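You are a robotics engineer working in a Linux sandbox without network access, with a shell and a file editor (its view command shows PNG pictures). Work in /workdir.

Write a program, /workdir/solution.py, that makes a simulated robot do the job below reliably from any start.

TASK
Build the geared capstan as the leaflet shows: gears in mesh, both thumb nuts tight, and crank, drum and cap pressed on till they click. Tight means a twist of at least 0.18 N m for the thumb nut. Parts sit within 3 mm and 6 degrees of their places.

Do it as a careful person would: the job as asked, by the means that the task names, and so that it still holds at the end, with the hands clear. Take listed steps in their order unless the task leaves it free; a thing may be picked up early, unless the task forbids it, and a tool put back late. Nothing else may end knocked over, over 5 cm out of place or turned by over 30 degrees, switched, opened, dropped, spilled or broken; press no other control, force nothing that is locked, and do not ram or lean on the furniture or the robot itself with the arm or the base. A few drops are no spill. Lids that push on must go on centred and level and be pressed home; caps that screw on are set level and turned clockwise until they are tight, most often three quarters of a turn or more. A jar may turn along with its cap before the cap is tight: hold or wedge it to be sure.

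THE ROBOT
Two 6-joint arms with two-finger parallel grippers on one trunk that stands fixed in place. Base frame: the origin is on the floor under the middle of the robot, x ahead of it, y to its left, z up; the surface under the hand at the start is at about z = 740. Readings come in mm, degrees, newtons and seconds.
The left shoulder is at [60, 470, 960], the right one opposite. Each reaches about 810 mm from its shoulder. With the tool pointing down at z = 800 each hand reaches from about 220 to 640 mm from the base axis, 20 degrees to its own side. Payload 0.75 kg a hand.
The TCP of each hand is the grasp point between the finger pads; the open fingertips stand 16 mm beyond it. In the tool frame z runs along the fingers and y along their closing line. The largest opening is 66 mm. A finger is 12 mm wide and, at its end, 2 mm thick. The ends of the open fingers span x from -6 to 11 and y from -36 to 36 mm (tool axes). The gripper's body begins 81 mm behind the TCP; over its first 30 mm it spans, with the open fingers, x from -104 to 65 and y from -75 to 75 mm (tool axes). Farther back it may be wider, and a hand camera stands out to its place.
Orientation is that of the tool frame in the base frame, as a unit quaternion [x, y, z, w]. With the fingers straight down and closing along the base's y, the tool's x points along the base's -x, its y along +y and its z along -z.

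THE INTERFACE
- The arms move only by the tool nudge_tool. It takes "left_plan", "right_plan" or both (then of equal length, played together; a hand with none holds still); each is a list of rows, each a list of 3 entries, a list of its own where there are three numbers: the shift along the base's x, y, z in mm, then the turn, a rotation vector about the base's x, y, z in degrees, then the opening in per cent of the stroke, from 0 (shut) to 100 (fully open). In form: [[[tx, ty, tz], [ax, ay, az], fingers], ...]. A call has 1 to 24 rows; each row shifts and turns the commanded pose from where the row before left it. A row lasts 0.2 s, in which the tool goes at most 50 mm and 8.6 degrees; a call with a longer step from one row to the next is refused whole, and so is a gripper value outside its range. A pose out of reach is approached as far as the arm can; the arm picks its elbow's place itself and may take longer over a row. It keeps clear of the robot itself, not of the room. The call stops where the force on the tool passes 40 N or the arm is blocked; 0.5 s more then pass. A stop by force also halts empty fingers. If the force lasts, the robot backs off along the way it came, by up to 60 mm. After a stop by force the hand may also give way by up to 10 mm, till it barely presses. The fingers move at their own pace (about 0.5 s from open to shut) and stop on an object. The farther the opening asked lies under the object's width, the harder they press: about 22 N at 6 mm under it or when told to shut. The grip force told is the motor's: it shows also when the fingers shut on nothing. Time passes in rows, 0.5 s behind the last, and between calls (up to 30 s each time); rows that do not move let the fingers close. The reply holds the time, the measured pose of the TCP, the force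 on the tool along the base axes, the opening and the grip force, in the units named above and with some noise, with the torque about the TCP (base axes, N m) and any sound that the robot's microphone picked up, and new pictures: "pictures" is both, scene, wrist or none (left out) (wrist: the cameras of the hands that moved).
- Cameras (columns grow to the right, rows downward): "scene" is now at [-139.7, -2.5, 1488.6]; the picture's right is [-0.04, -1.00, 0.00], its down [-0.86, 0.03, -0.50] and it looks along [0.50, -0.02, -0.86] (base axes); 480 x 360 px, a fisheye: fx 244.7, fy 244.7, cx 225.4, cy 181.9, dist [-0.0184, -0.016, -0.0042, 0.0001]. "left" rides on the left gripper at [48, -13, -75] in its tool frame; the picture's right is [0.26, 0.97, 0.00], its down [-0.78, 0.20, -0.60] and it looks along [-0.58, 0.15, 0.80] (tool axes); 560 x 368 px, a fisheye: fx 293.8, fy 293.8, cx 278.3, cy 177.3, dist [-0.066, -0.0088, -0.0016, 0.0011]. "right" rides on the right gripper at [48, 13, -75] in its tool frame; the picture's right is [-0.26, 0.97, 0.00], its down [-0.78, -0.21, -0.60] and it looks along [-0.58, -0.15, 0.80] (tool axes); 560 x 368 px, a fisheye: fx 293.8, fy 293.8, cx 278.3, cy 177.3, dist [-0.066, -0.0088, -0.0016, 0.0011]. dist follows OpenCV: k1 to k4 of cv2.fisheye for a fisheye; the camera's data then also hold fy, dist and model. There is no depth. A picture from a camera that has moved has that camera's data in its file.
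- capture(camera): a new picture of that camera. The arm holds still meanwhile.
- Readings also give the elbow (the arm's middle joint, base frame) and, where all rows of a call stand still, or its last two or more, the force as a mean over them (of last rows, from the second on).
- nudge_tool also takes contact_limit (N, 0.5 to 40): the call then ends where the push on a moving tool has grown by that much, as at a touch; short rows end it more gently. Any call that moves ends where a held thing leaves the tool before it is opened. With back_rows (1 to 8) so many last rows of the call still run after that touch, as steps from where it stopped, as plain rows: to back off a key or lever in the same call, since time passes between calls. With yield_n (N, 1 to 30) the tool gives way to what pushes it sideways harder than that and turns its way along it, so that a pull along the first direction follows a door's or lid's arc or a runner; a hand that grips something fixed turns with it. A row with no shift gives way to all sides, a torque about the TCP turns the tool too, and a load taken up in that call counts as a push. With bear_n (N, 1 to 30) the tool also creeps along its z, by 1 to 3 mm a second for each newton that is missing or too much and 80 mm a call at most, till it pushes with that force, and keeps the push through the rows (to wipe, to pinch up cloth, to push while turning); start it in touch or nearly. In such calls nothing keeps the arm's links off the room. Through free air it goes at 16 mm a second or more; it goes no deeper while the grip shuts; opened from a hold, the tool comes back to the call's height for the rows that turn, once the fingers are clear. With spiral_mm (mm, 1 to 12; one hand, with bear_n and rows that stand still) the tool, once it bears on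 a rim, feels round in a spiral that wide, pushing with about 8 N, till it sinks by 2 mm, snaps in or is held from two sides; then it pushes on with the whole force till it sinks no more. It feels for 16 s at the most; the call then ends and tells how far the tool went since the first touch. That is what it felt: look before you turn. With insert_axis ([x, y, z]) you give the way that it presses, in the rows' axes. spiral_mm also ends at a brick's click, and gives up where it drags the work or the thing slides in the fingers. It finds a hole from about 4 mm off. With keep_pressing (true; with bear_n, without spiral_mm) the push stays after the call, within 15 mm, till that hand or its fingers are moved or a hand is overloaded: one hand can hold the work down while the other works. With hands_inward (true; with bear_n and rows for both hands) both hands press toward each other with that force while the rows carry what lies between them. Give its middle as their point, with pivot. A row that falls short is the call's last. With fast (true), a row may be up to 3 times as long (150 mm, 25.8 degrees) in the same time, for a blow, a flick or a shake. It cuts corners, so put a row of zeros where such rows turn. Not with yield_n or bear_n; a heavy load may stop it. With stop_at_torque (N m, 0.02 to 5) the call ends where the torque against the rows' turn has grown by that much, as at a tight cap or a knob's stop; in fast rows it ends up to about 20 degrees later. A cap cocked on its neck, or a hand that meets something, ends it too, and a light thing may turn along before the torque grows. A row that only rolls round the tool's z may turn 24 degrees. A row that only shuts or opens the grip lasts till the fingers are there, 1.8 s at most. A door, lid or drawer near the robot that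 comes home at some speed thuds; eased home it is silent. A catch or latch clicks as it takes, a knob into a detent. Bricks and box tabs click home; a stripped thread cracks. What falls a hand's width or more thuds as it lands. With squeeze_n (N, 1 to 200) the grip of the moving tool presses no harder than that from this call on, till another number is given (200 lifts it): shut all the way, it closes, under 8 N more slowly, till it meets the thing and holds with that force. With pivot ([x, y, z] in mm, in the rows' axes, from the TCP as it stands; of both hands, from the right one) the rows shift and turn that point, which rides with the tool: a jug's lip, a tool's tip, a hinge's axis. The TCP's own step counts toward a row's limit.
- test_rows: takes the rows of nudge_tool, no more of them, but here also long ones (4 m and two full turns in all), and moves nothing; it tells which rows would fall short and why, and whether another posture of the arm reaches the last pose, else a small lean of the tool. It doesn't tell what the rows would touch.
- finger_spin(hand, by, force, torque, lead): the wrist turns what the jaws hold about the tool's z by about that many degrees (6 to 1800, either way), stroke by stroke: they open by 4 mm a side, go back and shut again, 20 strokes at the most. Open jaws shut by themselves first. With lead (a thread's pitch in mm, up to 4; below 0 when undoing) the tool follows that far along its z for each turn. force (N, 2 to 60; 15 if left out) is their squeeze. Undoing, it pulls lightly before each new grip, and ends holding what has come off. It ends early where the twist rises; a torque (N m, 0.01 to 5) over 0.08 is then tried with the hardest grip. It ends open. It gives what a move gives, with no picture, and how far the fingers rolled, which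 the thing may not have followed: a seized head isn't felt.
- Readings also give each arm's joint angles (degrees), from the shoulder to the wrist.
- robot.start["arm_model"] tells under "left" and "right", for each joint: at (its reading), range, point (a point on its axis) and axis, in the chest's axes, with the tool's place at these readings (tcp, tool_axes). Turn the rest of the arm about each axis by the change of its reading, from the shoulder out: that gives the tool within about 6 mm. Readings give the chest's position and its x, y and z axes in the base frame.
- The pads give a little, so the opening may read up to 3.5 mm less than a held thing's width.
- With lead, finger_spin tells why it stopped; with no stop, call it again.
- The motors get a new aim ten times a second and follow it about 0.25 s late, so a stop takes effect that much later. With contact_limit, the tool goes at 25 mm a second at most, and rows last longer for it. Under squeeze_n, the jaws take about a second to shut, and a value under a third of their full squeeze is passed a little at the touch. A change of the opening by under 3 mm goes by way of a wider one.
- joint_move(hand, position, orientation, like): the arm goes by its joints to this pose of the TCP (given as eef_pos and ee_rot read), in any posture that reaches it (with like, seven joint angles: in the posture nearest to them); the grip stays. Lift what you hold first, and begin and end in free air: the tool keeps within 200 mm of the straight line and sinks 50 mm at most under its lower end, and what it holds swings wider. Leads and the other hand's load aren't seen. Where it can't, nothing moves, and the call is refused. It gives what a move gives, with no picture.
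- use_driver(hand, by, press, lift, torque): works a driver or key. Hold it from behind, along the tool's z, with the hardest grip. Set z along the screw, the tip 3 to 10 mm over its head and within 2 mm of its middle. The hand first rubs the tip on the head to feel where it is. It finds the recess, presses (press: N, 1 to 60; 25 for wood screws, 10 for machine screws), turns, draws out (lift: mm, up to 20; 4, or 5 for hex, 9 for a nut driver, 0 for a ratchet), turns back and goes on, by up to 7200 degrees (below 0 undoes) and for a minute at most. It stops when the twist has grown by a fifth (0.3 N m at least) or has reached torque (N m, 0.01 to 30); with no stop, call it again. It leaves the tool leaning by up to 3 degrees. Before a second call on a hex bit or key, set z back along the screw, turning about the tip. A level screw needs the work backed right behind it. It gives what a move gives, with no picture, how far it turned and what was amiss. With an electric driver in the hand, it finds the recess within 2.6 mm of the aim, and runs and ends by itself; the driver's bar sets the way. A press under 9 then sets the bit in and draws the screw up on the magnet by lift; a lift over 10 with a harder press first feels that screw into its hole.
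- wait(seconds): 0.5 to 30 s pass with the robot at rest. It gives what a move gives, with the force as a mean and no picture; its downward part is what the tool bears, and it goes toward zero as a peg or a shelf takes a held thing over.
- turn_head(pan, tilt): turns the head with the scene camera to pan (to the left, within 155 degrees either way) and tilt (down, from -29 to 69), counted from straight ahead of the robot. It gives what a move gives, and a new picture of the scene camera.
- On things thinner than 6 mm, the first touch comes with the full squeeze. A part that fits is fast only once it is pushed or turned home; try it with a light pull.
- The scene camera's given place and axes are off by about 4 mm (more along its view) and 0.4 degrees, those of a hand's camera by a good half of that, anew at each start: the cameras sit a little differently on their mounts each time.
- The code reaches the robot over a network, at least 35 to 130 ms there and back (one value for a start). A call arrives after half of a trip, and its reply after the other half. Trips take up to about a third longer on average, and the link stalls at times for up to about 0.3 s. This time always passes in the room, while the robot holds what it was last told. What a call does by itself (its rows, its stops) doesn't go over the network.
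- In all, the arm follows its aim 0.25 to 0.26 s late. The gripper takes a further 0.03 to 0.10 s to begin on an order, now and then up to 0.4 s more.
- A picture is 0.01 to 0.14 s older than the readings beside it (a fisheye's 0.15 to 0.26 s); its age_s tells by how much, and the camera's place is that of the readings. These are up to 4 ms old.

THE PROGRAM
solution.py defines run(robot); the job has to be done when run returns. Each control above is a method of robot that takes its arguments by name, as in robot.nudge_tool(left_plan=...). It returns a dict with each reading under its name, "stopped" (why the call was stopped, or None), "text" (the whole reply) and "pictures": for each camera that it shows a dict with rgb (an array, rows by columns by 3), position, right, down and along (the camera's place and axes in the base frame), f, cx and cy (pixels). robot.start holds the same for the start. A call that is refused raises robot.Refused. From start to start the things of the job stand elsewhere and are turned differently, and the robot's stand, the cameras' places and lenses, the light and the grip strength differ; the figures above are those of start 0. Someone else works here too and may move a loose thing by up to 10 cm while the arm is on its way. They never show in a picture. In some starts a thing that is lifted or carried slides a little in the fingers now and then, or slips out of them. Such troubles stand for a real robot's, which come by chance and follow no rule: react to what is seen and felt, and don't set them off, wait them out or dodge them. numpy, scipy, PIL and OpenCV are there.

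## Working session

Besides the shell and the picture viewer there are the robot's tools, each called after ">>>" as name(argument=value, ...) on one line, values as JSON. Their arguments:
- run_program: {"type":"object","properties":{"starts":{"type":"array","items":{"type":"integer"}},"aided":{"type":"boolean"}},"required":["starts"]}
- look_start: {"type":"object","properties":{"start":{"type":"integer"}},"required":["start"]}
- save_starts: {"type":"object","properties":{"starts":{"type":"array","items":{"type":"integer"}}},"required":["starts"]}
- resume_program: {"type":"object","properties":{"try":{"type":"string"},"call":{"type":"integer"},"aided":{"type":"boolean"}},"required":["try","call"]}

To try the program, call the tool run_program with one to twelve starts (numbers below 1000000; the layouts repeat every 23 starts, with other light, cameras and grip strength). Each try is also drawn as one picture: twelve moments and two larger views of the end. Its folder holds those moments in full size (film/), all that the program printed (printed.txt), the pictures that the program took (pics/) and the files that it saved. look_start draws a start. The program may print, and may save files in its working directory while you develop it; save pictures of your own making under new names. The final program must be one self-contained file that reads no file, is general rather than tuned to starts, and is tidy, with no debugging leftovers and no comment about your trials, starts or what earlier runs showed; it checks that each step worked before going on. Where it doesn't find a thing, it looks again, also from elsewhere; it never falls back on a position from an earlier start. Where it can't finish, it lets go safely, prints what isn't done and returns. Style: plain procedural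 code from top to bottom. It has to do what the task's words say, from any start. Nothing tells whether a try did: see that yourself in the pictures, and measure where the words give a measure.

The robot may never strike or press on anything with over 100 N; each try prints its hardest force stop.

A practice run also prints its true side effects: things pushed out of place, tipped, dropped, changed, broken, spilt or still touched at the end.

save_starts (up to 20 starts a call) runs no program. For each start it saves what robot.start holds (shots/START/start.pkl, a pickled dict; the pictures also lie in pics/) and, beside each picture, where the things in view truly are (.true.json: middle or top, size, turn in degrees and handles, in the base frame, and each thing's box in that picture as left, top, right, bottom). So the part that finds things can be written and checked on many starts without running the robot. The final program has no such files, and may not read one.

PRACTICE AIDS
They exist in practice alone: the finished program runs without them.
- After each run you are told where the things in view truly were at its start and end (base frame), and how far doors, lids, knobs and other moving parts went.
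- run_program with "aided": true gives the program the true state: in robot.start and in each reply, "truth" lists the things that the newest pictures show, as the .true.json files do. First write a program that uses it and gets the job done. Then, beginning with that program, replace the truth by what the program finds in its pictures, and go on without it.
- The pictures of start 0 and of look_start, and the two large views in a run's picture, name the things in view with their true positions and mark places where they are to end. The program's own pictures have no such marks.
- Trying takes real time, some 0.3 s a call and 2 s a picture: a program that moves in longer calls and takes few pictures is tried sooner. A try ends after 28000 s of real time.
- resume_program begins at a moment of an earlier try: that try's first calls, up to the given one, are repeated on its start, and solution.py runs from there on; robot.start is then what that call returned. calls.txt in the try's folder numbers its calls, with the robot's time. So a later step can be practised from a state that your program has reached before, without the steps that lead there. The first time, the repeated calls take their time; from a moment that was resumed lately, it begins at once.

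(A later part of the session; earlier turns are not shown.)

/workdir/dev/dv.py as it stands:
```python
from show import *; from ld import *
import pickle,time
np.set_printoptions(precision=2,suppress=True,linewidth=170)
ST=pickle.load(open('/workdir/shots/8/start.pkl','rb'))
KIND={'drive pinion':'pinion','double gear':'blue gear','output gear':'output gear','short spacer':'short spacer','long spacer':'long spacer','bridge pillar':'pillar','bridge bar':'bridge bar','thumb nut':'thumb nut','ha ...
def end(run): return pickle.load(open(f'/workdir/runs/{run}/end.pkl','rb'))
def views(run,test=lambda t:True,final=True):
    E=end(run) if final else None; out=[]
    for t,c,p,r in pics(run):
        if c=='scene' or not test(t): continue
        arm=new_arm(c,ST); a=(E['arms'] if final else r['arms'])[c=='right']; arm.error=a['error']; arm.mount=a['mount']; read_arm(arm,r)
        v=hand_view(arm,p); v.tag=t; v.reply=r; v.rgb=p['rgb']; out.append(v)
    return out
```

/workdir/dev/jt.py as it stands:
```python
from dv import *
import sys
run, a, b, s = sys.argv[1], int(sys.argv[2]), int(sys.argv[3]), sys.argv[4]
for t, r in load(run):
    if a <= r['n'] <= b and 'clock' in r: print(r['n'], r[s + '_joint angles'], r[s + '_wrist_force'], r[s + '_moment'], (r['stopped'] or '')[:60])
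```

```bash
cd /workdir; cat src/60_measure.py src/45_travel.py; cat dev/res.sh dev/build.sh dev/x_common.py dev/x_full.py; cat dev/blk.py dev/tr.py
```

```text
# ---------------------------------------------------------------- measuring things

# For things that are not round: the range of turns to search through, and the step, in degrees.
TURNS = {"pinion": (30, 3), "blue gear": (30, 2.5), "yellow gear": (30, 2.5),
         "output gear": (15, 2.5), "crank": (360, 12), "bridge bar": (13.5, 1.5),
         "nut on edge": (180, 10)}
COLOURS = {"short spacer": [PALE], "long spacer": [PALE], "pinion": [ORANGE], "blue gear": [BLUE],
           "yellow gear": [YELLOW], "output gear": [GREEN], "pillar": [DARK], "bridge bar": [PALE],
           "crank": [DARK, RED], "drum": [RED], "cap": [PALE, DARK], "thumb nut": [YELLOW, PALE],
           "upturned nut": [YELLOW, PALE], "nut on edge": [YELLOW, PALE]}
# The ways a thumb nut can rest, with weights for the edges found: those of its collar are faint.
NUT_RESTS = {"thumb nut": 1.0, "upturned nut": 1.38, "nut on edge": 1.0}
# The bar's long sides are found even if it has moved along them, and the cap's outline is faint.
LEAST_FOUND = {"bridge bar": 0.72, "cap": 0.1}


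def placed(job):
    return [thing for thing in job.things if thing.frame is not None]


def fixtures(job):
    """The leaflet, the plate and what is built on it."""
    return [job.leaflet, job.plate] + [part for part in job.parts if part.seat is not None]


def sort_colours(job, view):
    hidden = view.blind | grown(height_map(view, fixtures(job)) > 0, 3)
    view.colours = colours_of(view, ~hidden & table_pixels(job, view))
    view.unsure = grown(hidden, 10)
    return view


def inspect(job, arm):
    return sort_colours(job, look(job, arm))


def turns_of(thing):
    period, step = TURNS.get(thing.name, (1, 1))
    return np.arange(-(period // step // 2), period / step / 2) * step * DEG


def cover_for(job, view, thing):
    """The height map of the other things that may hide some of this one."""
    others = [other for other in placed(job) if other.frame is not thing.frame
              and length(other.frame[:2, 3] - thing.frame[:2, 3]) < 200]
    return height_map(view, others)


def inside_and_around(view, thing):
    inside = height_map(view, [thing]) > 0
    return inside, grown(inside, 7) & ~grown(inside, 2)


def likeness(view, thing):
    """From 0 to 1, how well the thing's colours fill its outline, with bare wood around it."""
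    inside, around = (view.colours[mask] for mask in inside_and_around(view, thing))
    share = np.isin(inside, COLOURS[thing.name]).sum() / (np.sum(inside != HIDDEN) + 10)
    bare = 1 - np.sum(around > WOOD) / (np.sum(around != HIDDEN) + 10)
    if thing.name == "cap":  # its flanks mirror the wood
        share = np.interp(share, (0, 0.33, 0.55, 1), (0, 0.9, 0.9, 0.3))
    return share * bare ** 3


def search_by_colour(view, thing, reach):
    """The thing's pose, shifted so that its outline best encloses a patch of its colours."""
    shifts, scores = level_shifts(reach, 1.5), 0
    middle = carry(thing.frame, skin(thing)).mean(axis=0)
    moves = project(view, middle + shifts) - project(view, middle)
    own = np.isin(view.colours, COLOURS[thing.name]) * 1.0 - (view.colours == WOOD)
    for sign, mask in zip((1, -1), inside_and_around(view, thing)):
        pixels = np.argwhere(mask)[::mask.sum() // 400 + 1, ::-1]
        scores += sign * pick(own, pixels + moves[:, None]).sum(axis=1) / (len(pixels) + 1)
    return nudged(thing.frame, np.r_[shifts[scores.argmax()], 0, 0, 0])


def locate(job, view, thing, reach):
    """Measures a thing that stands upright within reach of where it is thought to be."""
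    cover, turns, layers = cover_for(job, view, thing), turns_of(thing), edge_layers(view, 1)

    def starts():
        if reach > 4:
            yield search_by_colour(view, thing, reach)
            yield search(view, thing, edge_layers(view, 2), reach, 2, turns[::2], cover)[1]
        yield search(view, thing, layers, reach, 1, turns[::2], cover)[1]

    def fit_from(frame):
        guess = Record(name=thing.name, frame=frame)
        guess.frame = search(view, guess, layers, 3, 1, turns, cover)[1]
        fit = fit_thing(view, guess, spread((4, 4, 0.8), (0.3, 0.3, 4)), (3, 2, 1.5), cover)
        fit.likeness = likeness(view, Record(name=thing.name, frame=fit.frame))
        fit.score = fit.found * fit.likeness
        return fit

    fits = []
    for frame in starts():
        fits.append(fit_from(frame))
        if fits[-1].score > 0.6:
            break
    best = max(fits, key=lambda fit: fit.score)
    ray = best.frame[:3, 3] - view.frame[:3, 3]
    if ray[2] > -120:  # from close by, it matters if the hand is a little higher or lower than read
        for frame in [nudged(best.frame, np.r_[ray * rise / ray[2], 0, 0, 0]) for rise in (-2, 2)]:
            fit = fit_from(frame)
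            if fit.found > best.found + 0.17:
                best = fit
    return best


def borne_out(part, fit):
    """Whether a close picture shows enough of the part's outline to trust the fit."""
    return fit.found > LEAST_FOUND.get(part.name, 0.25)


def measure_part(job, arm, part, reach):
    """Measures a part; from an upright hand, it is also seen in which way a loose nut rests."""
    view = inspect(job, arm)
    fit = locate(job, view, part, reach)
    if part.name in NUT_RESTS and part.seat is None and tilt_of(true_tool(arm)) > 170 * DEG:
        others = [(name, locate(job, view, Record(name=name, frame=part.frame), reach))
                  for name in NUT_RESTS if name != part.name]
        job.note("rests", part.name, fit.found, fit.score, [(name, round(float(other.found), 2), round(float(other.score), 2)) for name, other in others])
        name, other = max(others, key=lambda pair: NUT_RESTS[pair[0]] * pair[1].found)
        if (NUT_RESTS[name] * other.found > 1.1 * NUT_RESTS[part.name] * fit.found
                and other.score > 0.25):
            part.name, part.frame = name, upright_on_table(other.frame)
            raise Trouble("the thumb nut rests in another way than was thought")
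    return fit


def measure_held(view):
    """Measures how the part sits between the fingers, which centre it along their closing line."""
    arm = view.arm
    part, tool = arm.held, true_tool(arm)
    pads, axes = carry(tool, [1, 0, 10]), np.kron(np.eye(2), tool[:3, :3])
    lever = np.eye(6)
    lever[:3, 3:] = np.cross(np.eye(3), part.frame[:3, 3] - pads).T
    doubt = lever @ axes @ spread((1.5, 0.3, 1.5), (0.7, 3, 4)) @ axes.T @ lever.T
    best = fit_thing(view, part, doubt, (8, 5, 3, 2, 1.5))
    for reach, enough in ((7, 0.55), (13, 0.35)):  # it may have slid or swung
        if best.found >= enough:
            break
        layers = edge_layers(view, 1)
        for drop, swing in product((0, 5), np.array([0, -10, 10]) * DEG):
            swung = nudged(pose(pads), np.r_[-drop * UP, swing * tool[:3, 1]]) @ pose(-pads)
            guess = Record(name=part.name, frame=swung @ part.frame)
            guess.frame = search(view, guess, layers, reach, 1)[1]
            fit = fit_thing(view, guess, (reach / 3.5) ** 2 * doubt, (3, 2, 1.5),
                            expected=part.frame)
            if fit.found > best.found + 0.1:
                best = fit
    return best


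def put_plate(job, frame):
    job.plate.frame = frame
    for part in job.parts:
        if part.seat is not None:
            part.frame = frame @ part.seat


def on_plate(job, frame):
    return inverse(job.plate.frame) @ frame


def found_on_pins(job, view, frame):
    """The length of the edges found on the pins and their parts, with the plate in this pose."""
    things = [Record(name="pins", frame=frame)] + [
        Record(name=part.name, frame=frame @ part.seat)
        for part in job.parts if part.seat is not None]
    fits = [fit_thing(view, thing, spread(0.1, (0.1, 0.1, 0.1 if thing is things[0] else 3)),
                      (1.5,), height_map(view, [other for other in things if other is not thing]))
            for thing in things]
    return sum(fit.found * fit.extent for fit in fits)


def fit_plate(job, view, slack):
    """Fits the plate, which may have slid by about so many mm, around what is built on it.

    Its shadow can pass for its end, so a fit that moves it far has to suit its pins as well.
    """
    plate = job.plate
    cover = cover_for(job, view, plate)
    doubt = camera_doubt(view, plate.frame, 1, 0.25) + spread((slack, slack, 0), (0, 0, slack / 3))
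    windows = (30, 20, 10, 5) if slack > 5 else (10, 5)
    rough = fit_thing(view, plate, doubt, windows, cover, contrast=PLATE_CONTRAST).frame
    fit, near = (fit_thing(view, Record(name=plate.name, frame=start), doubt, (2.5, 1.5), cover,
                           plate.frame) for start in (rough, plate.frame))
    if length(step_between(near.frame, fit.frame)[:2]) > 2 and near.found > fit.found - 0.2:
        job.note("two plates", [(f.found, found_on_pins(job, view, f.frame)) for f in (fit, near)])
        fit = max(fit, near, key=lambda option: found_on_pins(job, view, option.frame))
    job.note("plate", fit.found, fit.least_found, fit.extent, step_between(job.plate.frame, fit.frame) / np.r_[1, 1, 1, DEG, DEG, DEG])
    return fit


def measure_plate(job, view):
    """Measures the plate from close by, where the arm's last errors then cancel out."""
    fit = fit_plate(job, view, 1.5)
    if fit.found < 0.6:
        raise Trouble("the bedplate is not where it was")
    put_plate(job, fit.frame)


def measure_on_pin(job, view, part, step):
    """Fits a part to its pin's line, at its seat or higher up; None if it is not there."""
    cover, layers = cover_for(job, view, part), edge_layers(view, 1)
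    for heights in ([step.seat], np.arange(step.seat, step.tip, 2.5)):
        guesses = [Record(name=part.name, frame=job.plate.frame @ pose((0, step.y, height)))
                   for height in heights]
        frame = max((search(view, guess, layers, 1, 1, turns_of(part), cover) for guess in guesses),
                    key=lambda result: result[0])[1]
        expected = on_plate(job, frame)
        expected[:2, 3] = 0, step.y
        fit = fit_thing(view, Record(name=part.name, frame=frame),
                        spread((0.6, 0.6, 3), (0.7, 0.7, 4)), (3, 2, 1.5), cover,
                        job.plate.frame @ expected)
        job.note("on pin", part.name, fit.found, fit.extent, on_plate(job, fit.frame)[:3, 3] - [0, step.y, step.seat])
        if fit.found > 0.45 and fit.extent > 80:
            return on_plate(job, fit.frame)
    return None


# ---------------------------------------------------------------- keeping clear

# The hand behind its fingers, as boxes in the left tool's frame: rail, cameras and wrist.
HAND_BOXES = [((-30, -76, -112), (30, 76, -80)), ((-105, -27, -145), (-30, 27, -92)),
              ((30, -28, -102), (66, 2, -73)), ((-34, -34, -230), (34, 34, -112))]
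BODY_POINTS = np.array([point for low, high in HAND_BOXES for point in product(*(
    np.linspace(a, b, int((b - a) / step) + 2) for a, b, step in zip(low, high, (16, 16, 40))))])
FINGER_POINTS = np.vstack([np.linspace(FINGER[0][a], FINGER[0][b], 12) for a, b in
                           ((0, 8), (1, 6), (2, 4), (3, 7), (2, 7), (4, 7))] + FINGER[1:])
STAND = (25, 0, 1, 0, 150, 570, 5, 833)  # the slab that carries the arms, as a column


def hand_points(arm, opening, holding=True):
    """Points all over the hand and what it holds, in the tool frame."""
    finger = FINGER_POINTS + [0, opening / 2, 0]
    points = [finger, finger * [1, -1, 1], BODY_POINTS * [1, arm.side, 1]]
    if arm.held and holding:
        points.append(carry(arm.grip, skin(arm.held)))
    return np.vstack(points)


def skin(thing):
    """Points around a thing, in its own frame."""
    rings = SHAPES[thing.name][0].rings
    return rings[::6, ::max(rings.shape[1] // 50, 2)].reshape(-1, 3)


def columns_of(thing):
    """A thing's columns: middle, heading, half sides, rounding and top."""
    columns = []
    for piece in SHAPES[thing.name]:
        for x, y, *size, top in piece.columns:
            middle = carry(thing.frame, [x, y, top])
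            columns.append((*middle[:2], *unit(thing.frame[:2, 0]), *size, middle[2]))
    return columns


def obstacles(job, *except_for):
    """The columns of all that stands about."""
    tops = cv2.dilate(job.clutter, np.ones((2, 2)), anchor=(0, 0))[::2, ::2]
    columns = [STAND] + [(x + CELL / 2, y + CELL / 2, 1, 0, CELL, CELL, 1, TABLE + top)
                         for (x, y, _), top in zip(GRID[::2, ::2][tops > 0], tops[tops > 0])]
    carried = [arm.held for arm in job.arms]
    for thing in job.things:
        if thing.frame is not None and all(thing is not other for other in (*except_for, *carried)):
            columns += columns_of(thing)
    columns = np.array(columns)
    for thing in except_for:
        columns = columns[length(columns[:, :2] - thing.frame[:2, 3]) > 1]
    return columns


def clearance(points, columns, most=30):
    """The least distance from the points to the columns."""
    low, high = points.min(axis=0), points.max(axis=0)
    gaps = length(np.maximum(np.maximum(low[:2] - columns[:, :2], columns[:, :2] - high[:2]), 0))
    near = np.maximum(gaps - length(columns[:, 4:6]) - columns[:, 6], low[2] - columns[:, 7]) < most
    x, y, cosine, sine, half_x, half_y, rounding, top = columns[near].T[..., None]
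    x, y = points[:, 0] - x, points[:, 1] - y
    aside = np.hypot(np.maximum(np.abs(cosine * x + sine * y) - half_x, 0),
                     np.maximum(np.abs(cosine * y - sine * x) - half_y, 0)) - rounding
    return np.maximum(aside, points[:, 2] - top).min(initial=most)


def drawn_in(arm, tool, height, distance):
    """The pose at another height, this much nearer to the shoulder, or more to be in reach."""
    inward = unit(np.r_[arm.shoulder[:2] - tool[:2, 3], 0])
    for shift in np.arange(distance, distance + 200, 8):
        result = pose(np.r_[tool[:2, 3], height] + shift * inward, tool[:3, :3])
        if reaches(arm, result):
            break
    return result


def travel(job, arm, goal):
    """Takes the tool up, across and down to a true pose, on the lowest way that is clear.

    A held part is kept low and rises along the way, so that it does not fall far if it slips.
    """
    start, columns = true_tool(arm), obstacles(job)
    points = hand_points(arm, max(arm.width, arm.opening))
    ends = [clearance(carry(tool, points), columns) for tool in (start, goal)]
    lowest, lift = (85, 15) if arm.held else (110, 0)
    ways = [(-np.inf, None)]
    for distance, rise in product((0, 70, 140), (0, 20, 40, 90, 150, 210)):
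        height = max(TABLE + lowest + rise, min(start[2, 3], goal[2, 3]))
        up, over = (drawn_in(arm, end, max(height, end[2, 3] + lift), distance)
                    for end in (start, goal))
        if not (reaches(arm, up) and reaches(arm, over)):
            continue
        first, last = readings_for(arm, up), readings_for(arm, over)
        count = int(np.max(np.abs(last - first) / [4, 4, 6, 6, 6, 7.5]) / DEG) + 1
        legs = (line(arm, start, up, 25), list(np.linspace(first, last, count + 1)[1:]),
                line(arm, over, goal, 25))
        needs = min(ends[0] - 3, 15), min(min(ends) + 10, 22), min(ends[1] - 3, 15)
        spare = min(clearance(carry(true_tool(arm, joints), points), columns) - need
                    for leg, need in zip(legs, needs) for joints in leg)
        ways.append((spare, sum(legs, [])))
        if spare >= 0:
            break
    spare, path = max(ways, key=lambda way: way[0])
    job.note("way", arm.held and arm.held.name, len(ways) - 1, spare, [round(true_tool(arm, j)[2, 3] - TABLE) for j in path[::3]]) if arm.held or spare < 0 else 0
    if spare < -8:
        raise Trouble(f"the {arm.name} arm finds no clear way")
    steer(job, arm, path)


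def rest_pose(arm):
    """A pose on the hand's own side, out of the other's way and of the head camera's view."""
    return pose(arm.shoulder + [210, -30 * arm.side, 70], tool_axes(0))


def park(job, arm):
    if length(step_between(true_tool(arm), rest_pose(arm))[:3]) > 40:
        travel(job, arm, rest_pose(arm))
#!/bin/bash
# usage: res.sh run call [LAST]
cd /workdir; dev/build.sh dev/x_common.py dev/x_full.py
echo "RESUME='/workdir/runs/$1/state_$2.pkl'; LAST=${3:-99}" >> solution.py
#!/bin/bash
# usage: build.sh [extra files appended]  -> solution.py ; also dev/sol.py (library only)
cd /workdir
cat src/*.py > dev/sol.py
cat src/*.py "$@" > solution.py
python3 -m py_compile solution.py


# ======== dev only
import pickle, time, copy
np.set_printoptions(precision=2, suppress=True, linewidth=170)
def dev_job(robot):
    job = Record(robot=robot, arms=[new_arm(n, robot.start) for n in ("left", "right")], tag='', LOG=[], truth={}, n=0)
    out = open('notes.txt', 'w')
    def note(*a): print('[%d]' % job.n, *[round(x, 2) if isinstance(x, float) else x for x in a], file=out, flush=True)
    def log(control, arguments, reply):
        job.n += 1
        job.LOG.append((job.tag, dict(reply, control=control, arguments=arguments, n=job.n, arms=[dict(error=a.error.copy(), mount=a.mount.copy(), lag=a.lag.copy()) for a in job.arms])))
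    job.note, job.log = note, log
    return job
def truths(reply):
    return [t for t in reply.get('truth') or []]
def dump(job, **extra):
    pickle.dump(job.LOG, open('log.pkl', 'wb'))
    pickle.dump(dict(arms=[dict(vars(a), held=None) for a in job.arms], plate=job.plate.frame, **extra), open('end.pkl', 'wb'))
def merged(*replies):
    T = []
    for r in replies:
        T += [t for t in truths(r) if not any(u['name'] == t['name'] and length(np.subtract(u['centre'], t['centre'])) < 5 for u in T)]
    return T
KIND={'drive pinion':'pinion','double gear':'blue gear','output gear':'output gear','short spacer':'short spacer','long spacer':'long spacer','bridge pillar':'pillar','bridge bar':'bridge bar','thumb nut':'thumb nut','hand crank':'crank','capstan drum':'drum','drum cap':'cap','capstan bedplate':'bedplate','capstan leaflet':'leaflet'}
D6 = np.r_[1, 1, 1, DEG, DEG, DEG]
def checkpoint(job):
    state = {k: v for k, v in vars(job).items() if k not in ('robot', 'note', 'log', 'LOG')}
    pickle.dump(state, open('state_%d.pkl' % job.n, 'wb')); job.note('checkpoint')
def restore(robot, path):
    job = dev_job(robot); vars(job).update(pickle.load(open(path, 'rb')))
    for arm in job.arms: read_arm(arm, robot.start)
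    return job
def aided_start(robot):
    job = dev_job(robot); job.things, job.clutter = [], []
    for arm in job.arms:
        move(job, arm, pose(arm.shoulder + [210, -30 * arm.side, 70], tool_axes(0)), 35)
    job.tag = 'scene'
    r = play(job, job.arms[0], [row(job.arms[0])], pictures='scene')
    T = job.T = merged(robot.start, r); n = 0
    for t in T:
        if t['name'] in KIND:
            k = KIND[t['name']]
            if k == 'blue gear':
                n += 1; k = k if n == 1 else 'yellow gear'
            job.things.append(Record(name=k, frame=on_table(*t['centre'][:2], (t['yaw'] + 90) * DEG), seat=None))
        else: job.clutter.append((*t['centre'][:2], np.hypot(*t['size'][:2]) / 2, t['size'][2]))
    job.plate = named(job, 'bedplate')[0]
    if not named(job, 'leaflet'): job.things.append(Record(name='leaflet', frame=job.plate.frame @ pose((275, 40, 0))))
    job.tag = 'cal'
    calibrate(job)
    checkpoint(job)
    return job
def named(job, name): return [t for t in job.things if t.name == name]
def true_of(reply, part):
    c = [t for t in truths(reply) if KIND.get(t['name']) == part.name.replace('yellow', 'blue')]
    t = min(c, key=lambda t: length(t['centre'][:2] - part.frame[:2, 3])) if c else None
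    return t and (t['centre'], t['foot_top_z'], t['tilt'], t['yaw'])
def say(job, arm, reply, what, target=None):
    t = true_tool(arm)
    job.note(what, 'foot' if target is not None else 'tcp', (carry(inverse(target), (t @ arm.grip)[:3, 3]) if target is not None else t[:3, 3]), 'F', reply[arm.name + '_wrist_force'], 'w', arm.width, reply['stopped'] or '')
def aided_more(job):
    job.builder = job.arms[0]
    c = job.plate.frame[:3, 3]
    job.table_spots = np.array([(x, y, TABLE) for x in np.arange(c[0] - 195, 700, 12) for y in np.arange(-300, c[1] + 420, 12)])
    for t in job.things: t.seat = getattr(t, 'seat', None)
    if length(named(job, 'blue gear')[0].frame[:2, 3] - job.builder.shoulder[:2]) > length(named(job, 'yellow gear')[0].frame[:2, 3] - job.builder.shoulder[:2]):
        a, b = named(job, 'blue gear')[0], named(job, 'yellow gear')[0]; a.name, b.name = b.name, a.name
def local(job, part): return carry(inverse(job.plate.frame), part.frame[:3, 3])
def tell(job, arm, r, what):
    extra = [l for l in r['text'].split('\n') if not l.startswith(('left_', 'right_', 'chest', 'head', 'clock', 'left joints', 'truth', 'stopped'))]
    job.note(what, 't', r['clock'], local(job, arm.held) if arm.held else true_tool(arm)[:3, 3], 'F', r[arm.name + '_wrist_force'], 'M', r[arm.name + '_moment'], 'w', arm.width, (r['stopped'] or '')[:100], str(extra)[:300])
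def hook(job):
    out = open('notes.txt', 'w'); job.LOG = []; job.n = getattr(job, 'n', 0); job.tag = getattr(job, 'tag', '')
    def note(*a): print('[%d]' % job.n, *[round(x, 2) if isinstance(x, float) else x for x in a], file=out, flush=True)
    def log(control, arguments, reply):
        job.n += 1
        job.LOG.append((job.tag, dict(reply, control=control, arguments=arguments, n=job.n, arms=[dict(error=a.error.copy(), mount=a.mount.copy(), lag=a.lag.copy(), held=a.held and a.held.name) for a in job.arms],
                                      things=[(t.name, t.frame, t.seat) for t in job.things] if reply.get('pictures') else None)))
        heard = [l for l in reply['text'].split('\n') if l.startswith('heard')]
        if (heard and heard != ['heard: snap']) or (reply.get('stopped') and 'stop_at_torque' not in arguments): note('!!', heard, reply.get('stopped'))
    def mark():
        state = {k: v for k, v in vars(job).items() if k not in ('robot', 'note', 'log', 'LOG', 'mark')}
        pickle.dump(state, open('state_%d.pkl' % job.n, 'wb')); note('checkpoint')
    job.note, job.log, job.mark = note, log, mark
    return job
RESUME = None
LAST = 99
def run(robot):
    job = new_job(robot)
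    if RESUME:
        vars(job).update(pickle.load(open(RESUME, 'rb')))
        for t in job.things: t.kind = getattr(t, "kind", t.name)
        job.surveyed = True
        for arm in job.arms: read_arm(arm, robot.start)
    hook(job)
    try:
        if not RESUME or job.tag == 'ready': job.step = 0; job.tag = 'ready'; persist(job, get_ready)
        while job.step < min(len(STEPS), LAST):
            name, y, tip, seat = STEPS[job.step]
            job.tag = name; job.note('=====', job.tag, job.LOG[-1][1]['clock'] if job.LOG else '')
            job.mark()
            fit_part(job, name, y, tip, seat)
            job.step += 1
        print('built')
    except Trouble as e:
        job.note('TROUBLE', e); print(job.tag, e)
    finally: dump(job)
    try:
        free_hands(job)
        for arm in job.arms: park(job, arm)
        play(job, job.builder, [row(job.builder)], pictures='scene')
    finally: dump(job)
from rp import *
import sys
rows = []; n = 0
for run in runs(*sys.argv[1:]):
    if not os.path.exists(f'/workdir/runs/{run}/log.pkl'): continue
    N = notes(run); E = {r['n']: r for t, r in load(run)}
    for k, ls in N.items():
        for l in ls:
            m = re.match(r'at grasp (.*?) (\d\.\d+) (\d\.\d+) \[(.*?)\] \[(.*?)\]', l)
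            if not m or k not in E: continue
            r = E[k]; s = 'right' if 'right_plan' in r['arguments'] else 'left'; n += 1
            rows.append((r[s + '_wrist_force'][2], float(m[5].split()[2]), float(m[4].split()[2]), run, k, s, m[1], m[2], [E[j][s + '_wrist_force'][2] for j in range(k - 8, k + 2) if j in E and 'clock' in E[j]]))
print(n); F = np.array([r[0] for r in rows]); print(np.percentile(F, [1, 10, 50, 90, 95, 99]))
for r in sorted(rows, reverse=True):
    if (r[0] > 6.5 or r[1] > 1.6) and not (r[3] == '052_start1386' and r[4] > 600): print('Fz %.1f res %.1f seen dz %.1f' % r[:3], *r[3:8], np.round(r[8]).astype(int))
import sys
from dv import *
run, a, b = sys.argv[1], int(sys.argv[2]), int(sys.argv[3]); names = sys.argv[4:]
arm = new_arm('left', ST); arms = [arm, new_arm('right', ST)]
for t, r in load(run):
    if a <= r['n'] <= b and 'clock' in r:
        k = int('right_plan' in r['arguments']); arm = arms[k]; s = arm.name
        arm.error = r['arms'][k]['error']; read_arm(arm, r); T = true_tool(arm)
        th = [(x['name'][:8], [int(v) for v in x['centre']], int(x['yaw']), int(x['tilt'])) for x in r.get('truth') or [] if any(n in x['name'] for n in names) and length(x['centre'][:2] - T[:2, 3]) < 220]
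        ar = {k[0] if k.endswith('plan') else k[:4]: (len(v) if k.endswith('plan') else v) for k, v in r['arguments'].items()}
        print(r['n'], ' '.join(f'{k}{v}' for k, v in ar.items()), 'tips', carry(T, [2.5, 0, 16]).round(1), 'hd %.0f tl %.1f' % (heading_of(T) / DEG, 180 - tilt_of(T) / DEG), 'w', r[s + '_width'], 'F', np.round(r[s + '_wrist_force']).astype(int), *th, (r['stopped'] or '')[:30])
```

```bash
cd /workdir; grep -n "at grasp\|SETBACK\|=====\|!!\|hover" runs/052_start1386/notes.txt | head -120; cd dev; python3 blk.py '051*' '052*' '04*' | head -50
```

```text
38:[79] ===== short spacer 190.6
40:[81] hover short spacer 0.92 0.82 [-0.15 -0.26 -0.1 ]
41:[84] at grasp short spacer 0.85 0.76 [ 0.2  -0.21 -0.39] [-0.43 -0.45 -1.07 -0.03  0.03 -0.12]
53:[102] ===== long spacer 224.2
55:[105] hover long spacer 0.88 0.73 [-0.16 -0.99  0.02]
56:[112] at grasp long spacer 0.82 0.61 [-0.19  0.18 -0.31] [ 0.19  0.84 -0.7  -0.31 -0.22 -0.12]
67:[129] ===== pinion 263.0
69:[132] hover pinion 0.88 0.77 [ 0.01 -0.73 -0.  ]
70:[137] at grasp pinion 0.85 0.8 [-0.08 -0.21  0.29] [-0.05  0.27 -0.32  0.13  0.05 -0.24]
81:[152] ===== blue gear 300.2
83:[155] hover blue gear 0.75 0.69 [-0.22 -0.7   0.21]
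84:[158] at grasp blue gear 0.65 0.62 [0.19 0.13 0.41] [ 0.15 -1.07  0.33 -0.08  0.28 -0.07]
96:[176] ===== yellow gear 338.7
98:[178] hover yellow gear 0.64 0.63 [ 0.05 -0.15 -0.08]
99:[185] at grasp yellow gear 0.64 0.56 [-0.28  0.34  0.09] [ 0.47 -1.7   0.65 -0.29 -0.18  0.23]
104:[196] hover yellow gear 0.69 0.68 [ 0.21 -0.   -0.15]
105:[201] at grasp yellow gear 0.65 0.65 [-0.18 -0.02 -0.04] [-0.54  0.45 -0.52 -0.24 -0.08 -0.01]
115:[214] ===== output gear 394.5
117:[217] hover output gear 0.88 0.8 [ 1.28 -6.1   0.1 ]
118:[219] hover output gear 0.85 0.72 [-0.07  0.04  0.07]
119:[230] at grasp output gear 0.78 0.53 [ 2.23 -0.49  0.01] [ 0.61  0.93  2.83  0.04  0.03 -0.03]
120:[240] at grasp output gear 0.8 0.51 [ 3.2   0.37 -0.1 ] [ 1.32  1.61  2.82  0.28 -0.3   0.36]
125:[252] hover output gear 0.0 0.0 [-15.77   9.23   0.  ]
126:[252] SETBACK the output gear is not where it was
131:[266] hover output gear 0.82 0.77 [-0.09 -0.37  0.32]
132:[271] at grasp output gear 0.77 0.75 [0.17 0.13 0.03] [ 0.08 -0.68  0.35 -0.01 -0.01 -0.17]
141:[285] ===== pillar 506.3
143:[287] hover pillar 0.97 0.85 [-0.25 -0.83 -0.02]
144:[294] at grasp pillar 0.96 0.52 [ 0.13 -0.12  0.47] [ 0.31  0.54  1.1  -0.09  0.26 -0.12]
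158:[315] ===== pillar 542.9
160:[317] hover pillar 0.98 0.65 [-0.41 -0.5  -0.53]
161:[320] at grasp pillar 0.94 0.56 [ 0.22  0.1  -0.44] [ 0.4  -0.62  0.97 -0.1   0.03  0.05]
166:[331] hover pillar 1.0 0.84 [-0.3  -1.02 -0.07]
167:[339] at grasp pillar 0.87 0.75 [ 0.28  0.24 -0.14] [ 0.7   0.74  0.17  0.2  -0.43  0.33]
181:[357] ===== bridge bar 599.8
183:[360] hover bridge bar 0.95 0.89 [-0.72 -5.35 -0.9 ]
184:[363] at grasp bridge bar 0.91 0.84 [-0.04  0.02 -0.53] [ 1.06 -0.14 -0.33  0.01  0.04  0.  ]
194:[379] ===== thumb nut 633.4
196:[382] hover thumb nut 0.82 0.51 [ 4.83 -3.58 -0.04]
197:[384] hover thumb nut 0.76 0.71 [-0.22 -0.08  0.44]
198:[395] at grasp thumb nut 0.7 0.41 [-3.19 -2.69  2.3 ] [ 0.65  1.62  3.17  0.18 -0.24  0.12]
199:[399] at grasp thumb nut 0.7 0.32 [-0.08 -0.18 -0.13] [ 0.26 -0.7   0.8  -0.1  -0.09 -0.13]
205:[414] hover thumb nut 0.98 0.85 [ 3.62  2.15 -0.15]
207:[418] at grasp thumb nut 0.75 0.57 [ 0.22  0.13 -0.54] [-0.3   0.01 -0.93 -0.04 -0.15 -0.16]
250:[542] ===== thumb nut 928.3
253:[545] hover thumb nut 0.76 0.67 [-5.28 -7.67 -0.63]
255:[547] hover thumb nut 0.78 0.69 [ 0.63 -0.67 -0.8 ]
257:[558] at grasp thumb nut 0.5 0.2 [ 0.05  0.63 -0.36] [ 1.53  0.42  1.87  0.09 -0.32  0.28]
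258:[559] !! [] stopped in row 1 (right hand): the force on the tool passed its limit at 40 N (the readings are from after the stop); the commanded pose is now the measured one
260:[559] SETBACK the fingers did not close on the thumb nut
263:[567] hover thumb nut 0.9 0.8 [ 0.54 -0.21 -0.55]
265:[578] at grasp thumb nut 0.63 0.23 [-0.46 -0.71 -1.23] [ 1.03  0.45  2.3   0.21 -0.11  0.04]
266:[583] !! [] stopped in row 1 (right hand): the force on the tool passed its limit at 41 N (the readings are from after the stop); the commanded pose is now the measured one
267:[583] SETBACK the right arm was stopped: stopped in row 1 (right hand): the force on the tool passed its limit at 41 N (the readings are from after the stop); the commanded pose is now the measured one
270:[590] hover thumb nut 0.83 0.74 [ 0.12 -0.08 -0.74]
272:[601] at grasp thumb nut 0.57 0.17 [-0.07  0.11 -1.32] [ 1.34  1.56  2.07  0.48 -0.55 -0.24]
273:[608] !! [] stopped in row 1 (right hand): the force on the tool passed its limit at 40 N (the readings are from after the stop); the commanded pose is now the measured one
274:[608] SETBACK the right arm was stopped: stopped in row 1 (right hand): the force on the tool passed its limit at 40 N (the readings are from after the stop); the commanded pose is now the measured one
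277:[615] hover thumb nut 0.81 0.72 [ 0.4   0.24 -0.35]
279:[626] at grasp thumb nut 0.67 0.21 [-0.   -0.35 -1.51] [ 1.13  0.15  1.97 -0.01 -0.25 -0.07]
280:[631] !! [] stopped in row 1 (right hand): the force on the tool passed its limit at 40 N (the readings are from after the stop); the commanded pose is now the measured one
281:[631] SETBACK the right arm was stopped: stopped in row 1 (right hand): the force on the tool passed its limit at 40 N (the readings are from after the stop); the commanded pose is now the measured one
284:[638] hover thumb nut 0.84 0.76 [-0.28  0.19 -0.28]
286:[649] at grasp thumb nut 0.54 0.18 [ 0.12  0.08 -1.41] [ 0.88  0.71  1.88  0.34 -0.33 -0.23]
287:[654] !! [] stopped in row 1 (right hand): the force on the tool passed its limit at 46 N (the readings are from after the stop); the commanded pose is now the measured one
288:[654] SETBACK the right arm was stopped: stopped in row 1 (right hand): the force on the tool passed its limit at 46 N (the readings are from after the stop); the commanded pose is now the measured one
291:[661] hover thumb nut 0.77 0.69 [ 0.1  -0.08 -0.49]
293:[672] at grasp thumb nut 0.65 0.25 [-0.08  0.18 -1.15] [ 0.92 -0.16  2.    0.21 -0.12  0.08]
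294:[674] !! [] stopped in row 1 (right hand): the force on the tool passed its limit at 40 N (the readings are from after the stop); the commanded pose is now the measured one
295:[674] SETBACK the right arm was stopped: stopped in row 1 (right hand): the force on the tool passed its limit at 40 N (the readings are from after the stop); the commanded pose is now the measured one
298:[681] hover thumb nut 0.81 0.73 [ 0.13 -0.17 -0.55]
300:[692] at grasp thumb nut 0.61 0.22 [-0.54  0.16 -0.94] [1.12 1.24 2.2  0.01 0.01 0.1 ]
301:[699] !! [] stopped in row 1 (right hand): the force on the tool passed its limit at 40 N (the readings are from after the stop); the commanded pose is now the measured one
302:[699] SETBACK the right arm was stopped: stopped in row 1 (right hand): the force on the tool passed its limit at 40 N (the readings are from after the stop); the commanded pose is now the measured one
305:[706] hover thumb nut 0.91 0.81 [ 0.62  0.08 -0.34]
307:[717] at grasp thumb nut 0.67 0.18 [-0.46 -0.72 -1.66] [ 0.91  1.93  2.07  0.28 -0.42 -0.07]
308:[725] !! [] stopped in row 1 (right hand): the force on the tool passed its limit at 41 N (the readings are from after the stop); the commanded pose is now the measured one
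309:[725] SETBACK the right arm was stopped: stopped in row 1 (right hand): the force on the tool passed its limit at 41 N (the readings are from after the stop); the commanded pose is now the measured one
312:[732] hover thumb nut 0.84 0.74 [0.31 0.96 0.11]
314:[743] at grasp thumb nut 0.58 0.2 [-0.11 -0.82 -1.79] [ 1.08  0.07  1.9  -0.09  0.06  0.04]
315:[746] !! [] stopped in row 1 (right hand): the force on the tool passed its limit at 47 N (the readings are from after the stop); the commanded pose is now the measured one
316:[746] SETBACK the right arm was stopped: stopped in row 1 (right hand): the force on the tool passed its limit at 47 N (the readings are from after the stop); the commanded pose is now the measured one
319:[753] hover thumb nut 0.82 0.73 [-0.33  0.08 -0.47]
321:[764] at grasp thumb nut 0.64 0.27 [ 0.18  0.43 -1.08] [ 1.16 -0.06  1.97 -0.01 -0.26  0.28]
322:[770] !! [] stopped in row 1 (right hand): the force on the tool passed its limit at 40 N (the readings are from after the stop); the commanded pose is now the measured one
323:[770] SETBACK the right arm was stopped: stopped in row 1 (right hand): the force on the tool passed its limit at 40 N (the readings are from after the stop); the commanded pose is now the measured one
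800
[-6.4  -5.4   2.6   3.8   4.3  22.51]
Fz 24.2 res 2.3 seen dz -1.2 052_start1386 578 right thumb nut 0.63 [10 12 14 18 21 22 22 25 24 28]
Fz 24.0 res 1.9 seen dz -0.4 052_start1386 558 right thumb nut 0.5 [13 14 16 17 19 21 24 24 24  5]
Fz 23.2 res 2.5 seen dz -0.3 051_start1386 240 right output gear 0.8 [18 19 20 13 22 21 12 23 23 24]
Fz 20.8 res 2.8 seen dz -0.1 052_start1386 240 right output gear 0.8 [16 16 15 17 19 20 19 22 21 22]
Fz 14.7 res 1.5 seen dz 0.6 049_start926 767 right cap 0.41 [ 3  9 10  0  2 -4 14 13 15 12]
Fz 14.3 res 2.8 seen dz 0.0 052_start1386 230 right output gear 0.78 [ 8  7  4  9  9 10 12 15 14 13]
Fz 13.1 res 2.7 seen dz -0.2 051_start1386 230 right output gear 0.81 [ 9  6  6  9 12 13  3 14 13  6]
Fz 12.0 res 0.8 seen dz -0.1 052_start1386 399 right thumb nut 0.7 [ 7  9  8  7  7  1  2 11 12 12]
Fz 9.2 res 0.7 seen dz -0.5 051_start1386 537 right thumb nut 0.65 [ 6  8  8  7  8  8 -1  8  9  8]
Fz 8.5 res 1.6 seen dz 1.1 051_start1386 534 right thumb nut 0.53 [ 4  9  9  6  8  8  7  8  8 -1]
Fz 7.0 res 3.2 seen dz 2.3 052_start1386 395 right thumb nut 0.7 [4 4 4 6 7 9 8 7 7 1]
Fz 6.7 res -2.1 seen dz -0.7 049_start926 675 left crank 0.88 [  4  10  -6 -10 -10  -9   5   6   7   5]
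Fz 2.9 res 2.8 seen dz -1.3 052_start1393 454 left thumb nut 0.69 [ 3  3 -6 -4  2  3  2  3  3  2]
Fz -1.0 res 1.7 seen dz 0.5 052_start1393 202 right yellow gear 0.66 [ 4  3  3 -4 -5 -5 -4 -3 -1 -1]
Fz -3.8 res 2.0 seen dz -0.5 049_start932 809 left cap 0.69 [ 3  4  3 -5 -4  4 -5 -4 -4  5]
Fz -5.0 res 1.7 seen dz 0.1 049_start941 208 right yellow gear 0.34 [  3   4   7   7  -8  -5 -10  -6  -5  -8]
Fz -6.2 res 2.0 seen dz -0.4 049_start924 104 left long spacer 0.85 [-6 -2  3  3  3  3  3 -6 -6  4]
```

```bash
cd /workdir/dev; python3 tr.py 052_start1386 545 560 'thumb nut'; python3 tr.py 052_start1386 217 252 'output'; python3 tr.py 052_start1386 384 402 'thumb nut'; python3 jt.py 052_start1386 545 560 right
```

```text
545 r1 pictwrist tips [ 427.8 -192.4  786.2] hd -70 tl 0.3 w 45.6 F [2 0 4] ('thumb nu', [425, -202, 747], -110, 0) 
546 r6 tips [ 421.3 -205.9  786.2] hd -60 tl 0.3 w 45.6 F [1 1 3] ('thumb nu', [425, -202, 747], -110, 0) 
547 r1 pictwrist tips [ 421.3 -205.9  785.4] hd -60 tl 0.3 w 45.6 F [0 1 4] ('thumb nu', [425, -202, 747], -110, 0) 
548 r1 tips [ 419.6 -204.4  764.1] hd -60 tl 0.3 w 45.6 F [2 0 4] ('thumb nu', [425, -202, 747], -110, 0) 
549 r3 tips [ 420.9 -203.6  745.1] hd -60 tl 0.2 w 45.2 F [-8 -7  7] ('thumb nu', [425, -202, 747], -110, 0) 
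550 r1 tips [ 421.6 -203.3  744.8] hd -60 tl 0.3 w 44.8 F [ 0 -1 13] ('thumb nu', [425, -202, 747], -110, 0) 
551 r1 tips [ 421.6 -203.4  744.7] hd -60 tl 0.4 w 44.8 F [-3 -4 14] ('thumb nu', [425, -202, 747], -110, 0) 
552 r1 tips [ 421.6 -203.3  744.6] hd -60 tl 0.5 w 44.8 F [-3 -4 16] ('thumb nu', [425, -202, 747], -110, 0) 
553 r1 tips [ 421.6 -203.4  744.6] hd -60 tl 0.4 w 44.8 F [-7 -7 17] ('thumb nu', [425, -202, 747], -110, 0) 
554 r1 tips [ 421.6 -203.4  744.6] hd -60 tl 0.4 w 44.8 F [-3 -4 19] ('thumb nu', [425, -202, 747], -110, 0) 
555 r1 tips [ 421.8 -203.3  744.4] hd -60 tl 0.6 w 44.8 F [-5 -6 21] ('thumb nu', [425, -202, 747], -110, 0) 
556 r1 tips [ 422.  -203.2  744.5] hd -60 tl 0.4 w 44.4 F [-6 -4 24] ('thumb nu', [425, -202, 747], -110, 0) 
557 r1 tips [ 421.8 -203.4  744.4] hd -60 tl 0.3 w 44.8 F [-9 -9 24] ('thumb nu', [425, -202, 747], -110, 0) 
558 r1 pictwrist tips [ 421.8 -203.4  744.4] hd -60 tl 0.3 w 44.8 F [-8 -8 24] ('thumb nu', [425, -202, 747], -110, 0) 
559 r2 tips [ 420.8 -203.2  744.9] hd -60 tl 0.2 w 34.0 F [-2 -2  5] ('thumb nu', [425, -201, 747], -110, 0) stopped in row 1 (right hand):
560 r2 tips [ 422.8 -201.6  745.1] hd -60 tl 0.7 w 47.2 F [1 1 0] ('thumb nu', [425, -201, 747], -110, 0) 
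217 r1 pictwrist tips [ 592.  -137.6  792.9] hd 20 tl 20.5 w 36.0 F [2 0 3] ('output g', [586, -147, 755], 128, 0) 
218 r5 tips [ 590.1 -146.9  795.2] hd 20 tl 20.0 w 36.0 F [2 2 3] ('output g', [586, -147, 755], 128, 0) 
219 r1 pictwrist tips [ 590.2 -146.9  794.9] hd 20 tl 20.0 w 36.0 F [2 2 4] ('output g', [586, -147, 755], 128, 0) 
220 r1 tips [ 588.5 -145.7  772.8] hd 20 tl 19.9 w 36.0 F [1 0 4] ('output g', [586, -147, 755], 128, 0) 
221 r2 tips [ 588.6 -144.3  756.2] hd 20 tl 20.0 w 36.0 F [-13  -8   6] ('output g', [587, -146, 755], 128, 0) 
222 r1 tips [ 589.3 -143.7  756.2] hd 20 tl 20.2 w 36.0 F [-10  -5   8] ('output g', [588, -146, 755], 128, 0) 
223 r1 tips [ 591.  -143.3  756.1] hd 20 tl 20.7 w 36.0 F [-6 -3  7] ('output g', [590, -145, 755], 128, 0) 
224 r1 tips [ 590.6 -143.5  756.1] hd 20 tl 20.5 w 36.0 F [0 1 4] ('output g', [589, -145, 755], 128, 0) 
225 r1 tips [ 591.1 -143.5  755.8] hd 20 tl 20.7 w 36.0 F [7 7 9] ('output g', [589, -145, 755], 128, 0) 
226 r1 tips [ 589.6 -144.9  756. ] hd 20 tl 20.1 w 36.0 F [-2 -1  9] ('output g', [588, -147, 755], 128, 0) 
227 r1 tips [ 589.5 -145.2  755.9] hd 20 tl 20.1 w 36.0 F [-2  1 10] ('output g', [588, -147, 755], 128, 0) 
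228 r1 tips [ 589.6 -145.2  755.9] hd 20 tl 20.1 w 36.0 F [ 2  2 12] ('output g', [588, -147, 755], 128, 0) 
229 r1 tips [ 589.6 -145.3  755.7] hd 20 tl 20.0 w 36.0 F [-9 -5 15] ('output g', [588, -147, 755], 128, 0) 
230 r1 pictwrist tips [ 589.6 -145.2  755.8] hd 20 tl 20.0 w 36.0 F [-8 -3 14] ('output g', [588, -147, 755], 127, 0) 
231 r1 tips [ 592.2 -144.5  755.9] hd 20 tl 20.6 w 36.0 F [-4  1 13] ('output g', [591, -146, 755], 128, 0) 
232 r1 tips [ 593.  -144.4  755.9] hd 20 tl 20.7 w 36.0 F [-11  -4  16] ('output g', [591, -146, 755], 128, 0) 
233 r1 tips [ 593.  -144.4  755.9] hd 20 tl 20.5 w 36.0 F [-8 -3 16] ('output g', [591, -146, 755], 128, 0) 
234 r1 tips [ 593.1 -144.5  755.9] hd 20 tl 20.7 w 36.0 F [ 8  8 15] ('output g', [591, -146, 755], 128, 0) 
235 r1 tips [ 592.7 -144.8  755.9] hd 20 tl 20.6 w 36.0 F [-3  1 17] ('output g', [591, -146, 755], 128, 0) 
236 r1 tips [ 592.6 -144.8  756. ] hd 20 tl 20.5 w 36.0 F [-1  3 19] ('output g', [591, -146, 755], 128, 0) 
237 r1 tips [ 592.6 -144.8  755.9] hd 20 tl 20.5 w 36.0 F [-5 -1 20] ('output g', [591, -146, 755], 128, 0) 
238 r1 tips [ 592.6 -144.9  755.9] hd 20 tl 20.4 w 36.0 F [-5 -1 19] ('output g', [591, -146, 755], 128, 0) 
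239 r1 tips [ 592.6 -145.   755.8] hd 20 tl 20.4 w 36.0 F [ 0  4 22] ('output g', [591, -146, 755], 128, 0) 
240 r1 pictwrist tips [ 592.6 -145.   755.8] hd 20 tl 20.4 w 36.0 F [ 1  3 21] ('output g', [591, -146, 755], 128, 0) 
241 r2 tips [ 592.9 -145.9  755.9] hd 20 tl 20.4 w 14.4 F [ 0  2 22] ('output g', [592, -149, 755], 129, 0) 
242 r4 tips [ 582.3 -162.5  756.1] hd 19 tl 16.8 w 14.8 F [13 10 -5] ('output g', [582, -165, 756], 128, 1) 
243 r13 tips [371.5  23.8 764. ] hd 30 tl 17.5 w 14.4 F [0 1 3] ('output g', [373, 22, 767], 138, 0) 
244 r1 pictwrist tips [371.9  24.2 763.7] hd 30 tl 17.6 w 14.4 F [1 2 3] ('output g', [373, 22, 767], 138, 1) 
245 r2 tips [376.9  27.5 753.3] hd 30 tl 16.2 w 14.8 F [ -7 -13   2] ('output g', [378, 26, 756], 138, 1) 
246 r2 tips [378.3  29.4 752.7] hd 29 tl 16.7 w 14.8 F [ -6 -12   7] ('output g', [380, 27, 756], 138, 0) 
247 r1 tips [378.2  30.1 752.6] hd 30 tl 16.9 w 14.8 F [0 1 3] ('output g', [380, 28, 756], 138, 0) 
248 r2 tips [378.4  30.1 752.6] hd 30 tl 16.9 w 27.6 F [3 4 2] ('output g', [377, 32, 755], 138, 0) 
249 r4 tips [377.   29.  794.3] hd 29 tl 16.8 w 27.6 F [ 1  2 -5] ('output g', [377, 32, 755], 138, 0) 
250 r22 tips [ 267.1 -440.  1011. ] hd 0 tl 0.2 w 27.6 F [6 4 2] 
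251 l22 tips [379.4  22.2 796. ] hd -10 tl 0.7 w 35.6 F [ 0 -2  3] ('output g', [440, 43, 756], 138, 0) 
252 l1 pictwrist tips [379.4  22.2 795.5] hd -10 tl 0.7 w 35.6 F [ 0 -1  4] ('output g', [450, 45, 755], 139, 0) 
384 r1 pictwrist tips [600.  -24.8 791.8] hd 40 tl 42.5 w 45.6 F [-6 -3  4] ('thumb nu', [589, -30, 747], 77, 0) 
385 r2 tips [593.3 -21.8 766. ] hd 40 tl 41.7 w 45.6 F [-1 -1  3] ('thumb nu', [589, -30, 747], 77, 0) 
386 r2 tips [595.3 -22.4 749.8] hd 40 tl 42.1 w 45.6 F [-9 -7  5] ('thumb nu', [589, -30, 747], 77, 0) 
387 r1 tips [596.7 -21.7 749.7] hd 40 tl 42.7 w 45.6 F [3 4 4] ('thumb nu', [589, -30, 747], 77, 0) 
388 r1 tips [596.5 -21.9 749.4] hd 40 tl 42.7 w 45.6 F [6 6 4] ('thumb nu', [589, -30, 747], 77, 0) 
389 r1 tips [596.6 -22.  749.4] hd 40 tl 42.7 w 46.0 F [9 8 4] ('thumb nu', [589, -30, 747], 77, 0) 
390 r1 tips [596.2 -22.3 749.4] hd 40 tl 42.5 w 45.6 F [3 4 6] ('thumb nu', [589, -30, 747], 77, 0) 
391 r1 tips [596.2 -22.4 749.4] hd 40 tl 42.4 w 46.0 F [1 4 7] ('thumb nu', [589, -30, 747], 77, 0) 
392 r1 tips [596.2 -22.5 749.3] hd 40 tl 42.4 w 45.6 F [5 4 9] ('thumb nu', [589, -30, 747], 77, 0) 
393 r1 tips [596.2 -22.7 749.4] hd 40 tl 42.4 w 45.6 F [3 5 8] ('thumb nu', [589, -30, 747], 77, 0) 
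394 r1 tips [596.1 -22.5 749.5] hd 40 tl 42.3 w 45.6 F [6 8 7] ('thumb nu', [589, -30, 747], 77, 0) 
395 r1 pictwrist tips [596.1 -22.6 749.5] hd 40 tl 42.3 w 45.6 F [7 9 7] ('thumb nu', [589, -30, 747], 77, 0) 
396 r1 tips [593.1 -26.9 749.6] hd 40 tl 42.2 w 45.6 F [11 12  1] ('thumb nu', [589, -30, 747], 77, 0) 
397 r1 tips [592.8 -27.1 749.6] hd 40 tl 42.3 w 45.6 F [12 12  2] ('thumb nu', [589, -30, 747], 77, 0) 
398 r1 tips [592.5 -27.7 749.4] hd 40 tl 42.0 w 45.6 F [-6 -4 11] ('thumb nu', [589, -30, 747], 77, 0) 
399 r1 pictwrist tips [592.5 -27.7 749.4] hd 40 tl 42.0 w 45.6 F [-6 -4 12] ('thumb nu', [589, -30, 747], 77, 0) 
400 r2 tips [585.9 -19.6 749.2] hd 41 tl 41.9 w 24.8 F [ 2  4 12] ('thumb nu', [584, -24, 747], 80, 2) 
401 r4 tips [580.2 -34.3 755.2] hd 40 tl 38.7 w 24.8 F [11 12 -7] ('thumb nu', [579, -39, 753], 79, 4) 
402 r10 tips [420.2  65.8 766.8] hd 45 tl 40.8 w 24.8 F [-4 -9  5] ('thumb nu', [421, 61, 767], 83, 2) 
545 [37.7, 34.6, 0.0, 91.7, -2.7, 52.9, 105.6] [2.4, 0.0, 3.6] [-0.07, 0.09, 0.1] 
546 [37.0, 32.5, 0.0, 95.7, -3.2, 50.8, 95.0] [0.6, 1.4, 2.9] [-0.01, 0.1, -0.07] 
547 [37.0, 32.6, 0.0, 95.7, -3.2, 50.7, 95.0] [0.3, 1.4, 3.7] [-0.02, 0.13, -0.02] 
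548 [37.0, 35.1, 0.0, 96.1, -2.4, 47.9, 95.0] [2.4, 0.5, 3.5] [-0.08, 0.0, -0.03] 
549 [37.1, 37.8, 0.0, 95.6, -2.8, 45.9, 95.0] [-7.5, -7.3, 6.7] [-0.02, 0.05, -0.1] 
550 [37.1, 37.7, 0.0, 95.9, -3.0, 45.1, 95.2] [0.1, -1.0, 12.9] [0.18, -0.19, -0.05] 
551 [37.2, 37.7, 0.0, 95.9, -3.1, 45.1, 95.2] [-2.7, -3.7, 14.5] [0.15, -0.22, -0.08] 
552 [37.2, 37.7, 0.0, 95.9, -3.2, 45.1, 95.2] [-3.3, -4.0, 15.9] [0.01, -0.03, -0.1] 
553 [37.2, 37.7, 0.0, 95.9, -3.2, 45.1, 95.2] [-6.8, -6.6, 16.9] [0.16, -0.4, -0.06] 
554 [37.2, 37.7, 0.0, 95.9, -3.2, 45.1, 95.2] [-3.0, -4.4, 18.9] [0.01, -0.18, -0.09] 
555 [37.3, 37.7, 0.0, 95.9, -3.4, 45.1, 95.5] [-5.0, -5.7, 21.0] [0.2, -0.18, -0.06] 
556 [37.1, 37.7, 0.0, 95.9, -3.0, 45.1, 94.9] [-5.8, -4.1, 23.9] [-0.01, -0.21, -0.21] 
557 [37.1, 37.7, 0.0, 95.9, -2.9, 45.2, 94.7] [-9.0, -9.1, 24.0] [0.18, -0.5, -0.21] 
558 [37.1, 37.7, 0.0, 95.8, -2.9, 45.2, 94.6] [-8.1, -7.9, 24.0] [0.27, -0.55, -0.16] 
559 [37.1, 37.7, 0.0, 95.7, -2.7, 45.6, 94.5] [-1.7, -1.6, 4.7] [0.09, -0.09, 0.04] stopped in row 1 (right hand): the force on the tool passed 
560 [37.1, 37.7, 0.0, 95.8, -2.7, 44.9, 94.5] [0.8, 0.7, -0.1] [0.11, -0.05, -0.01] 
```

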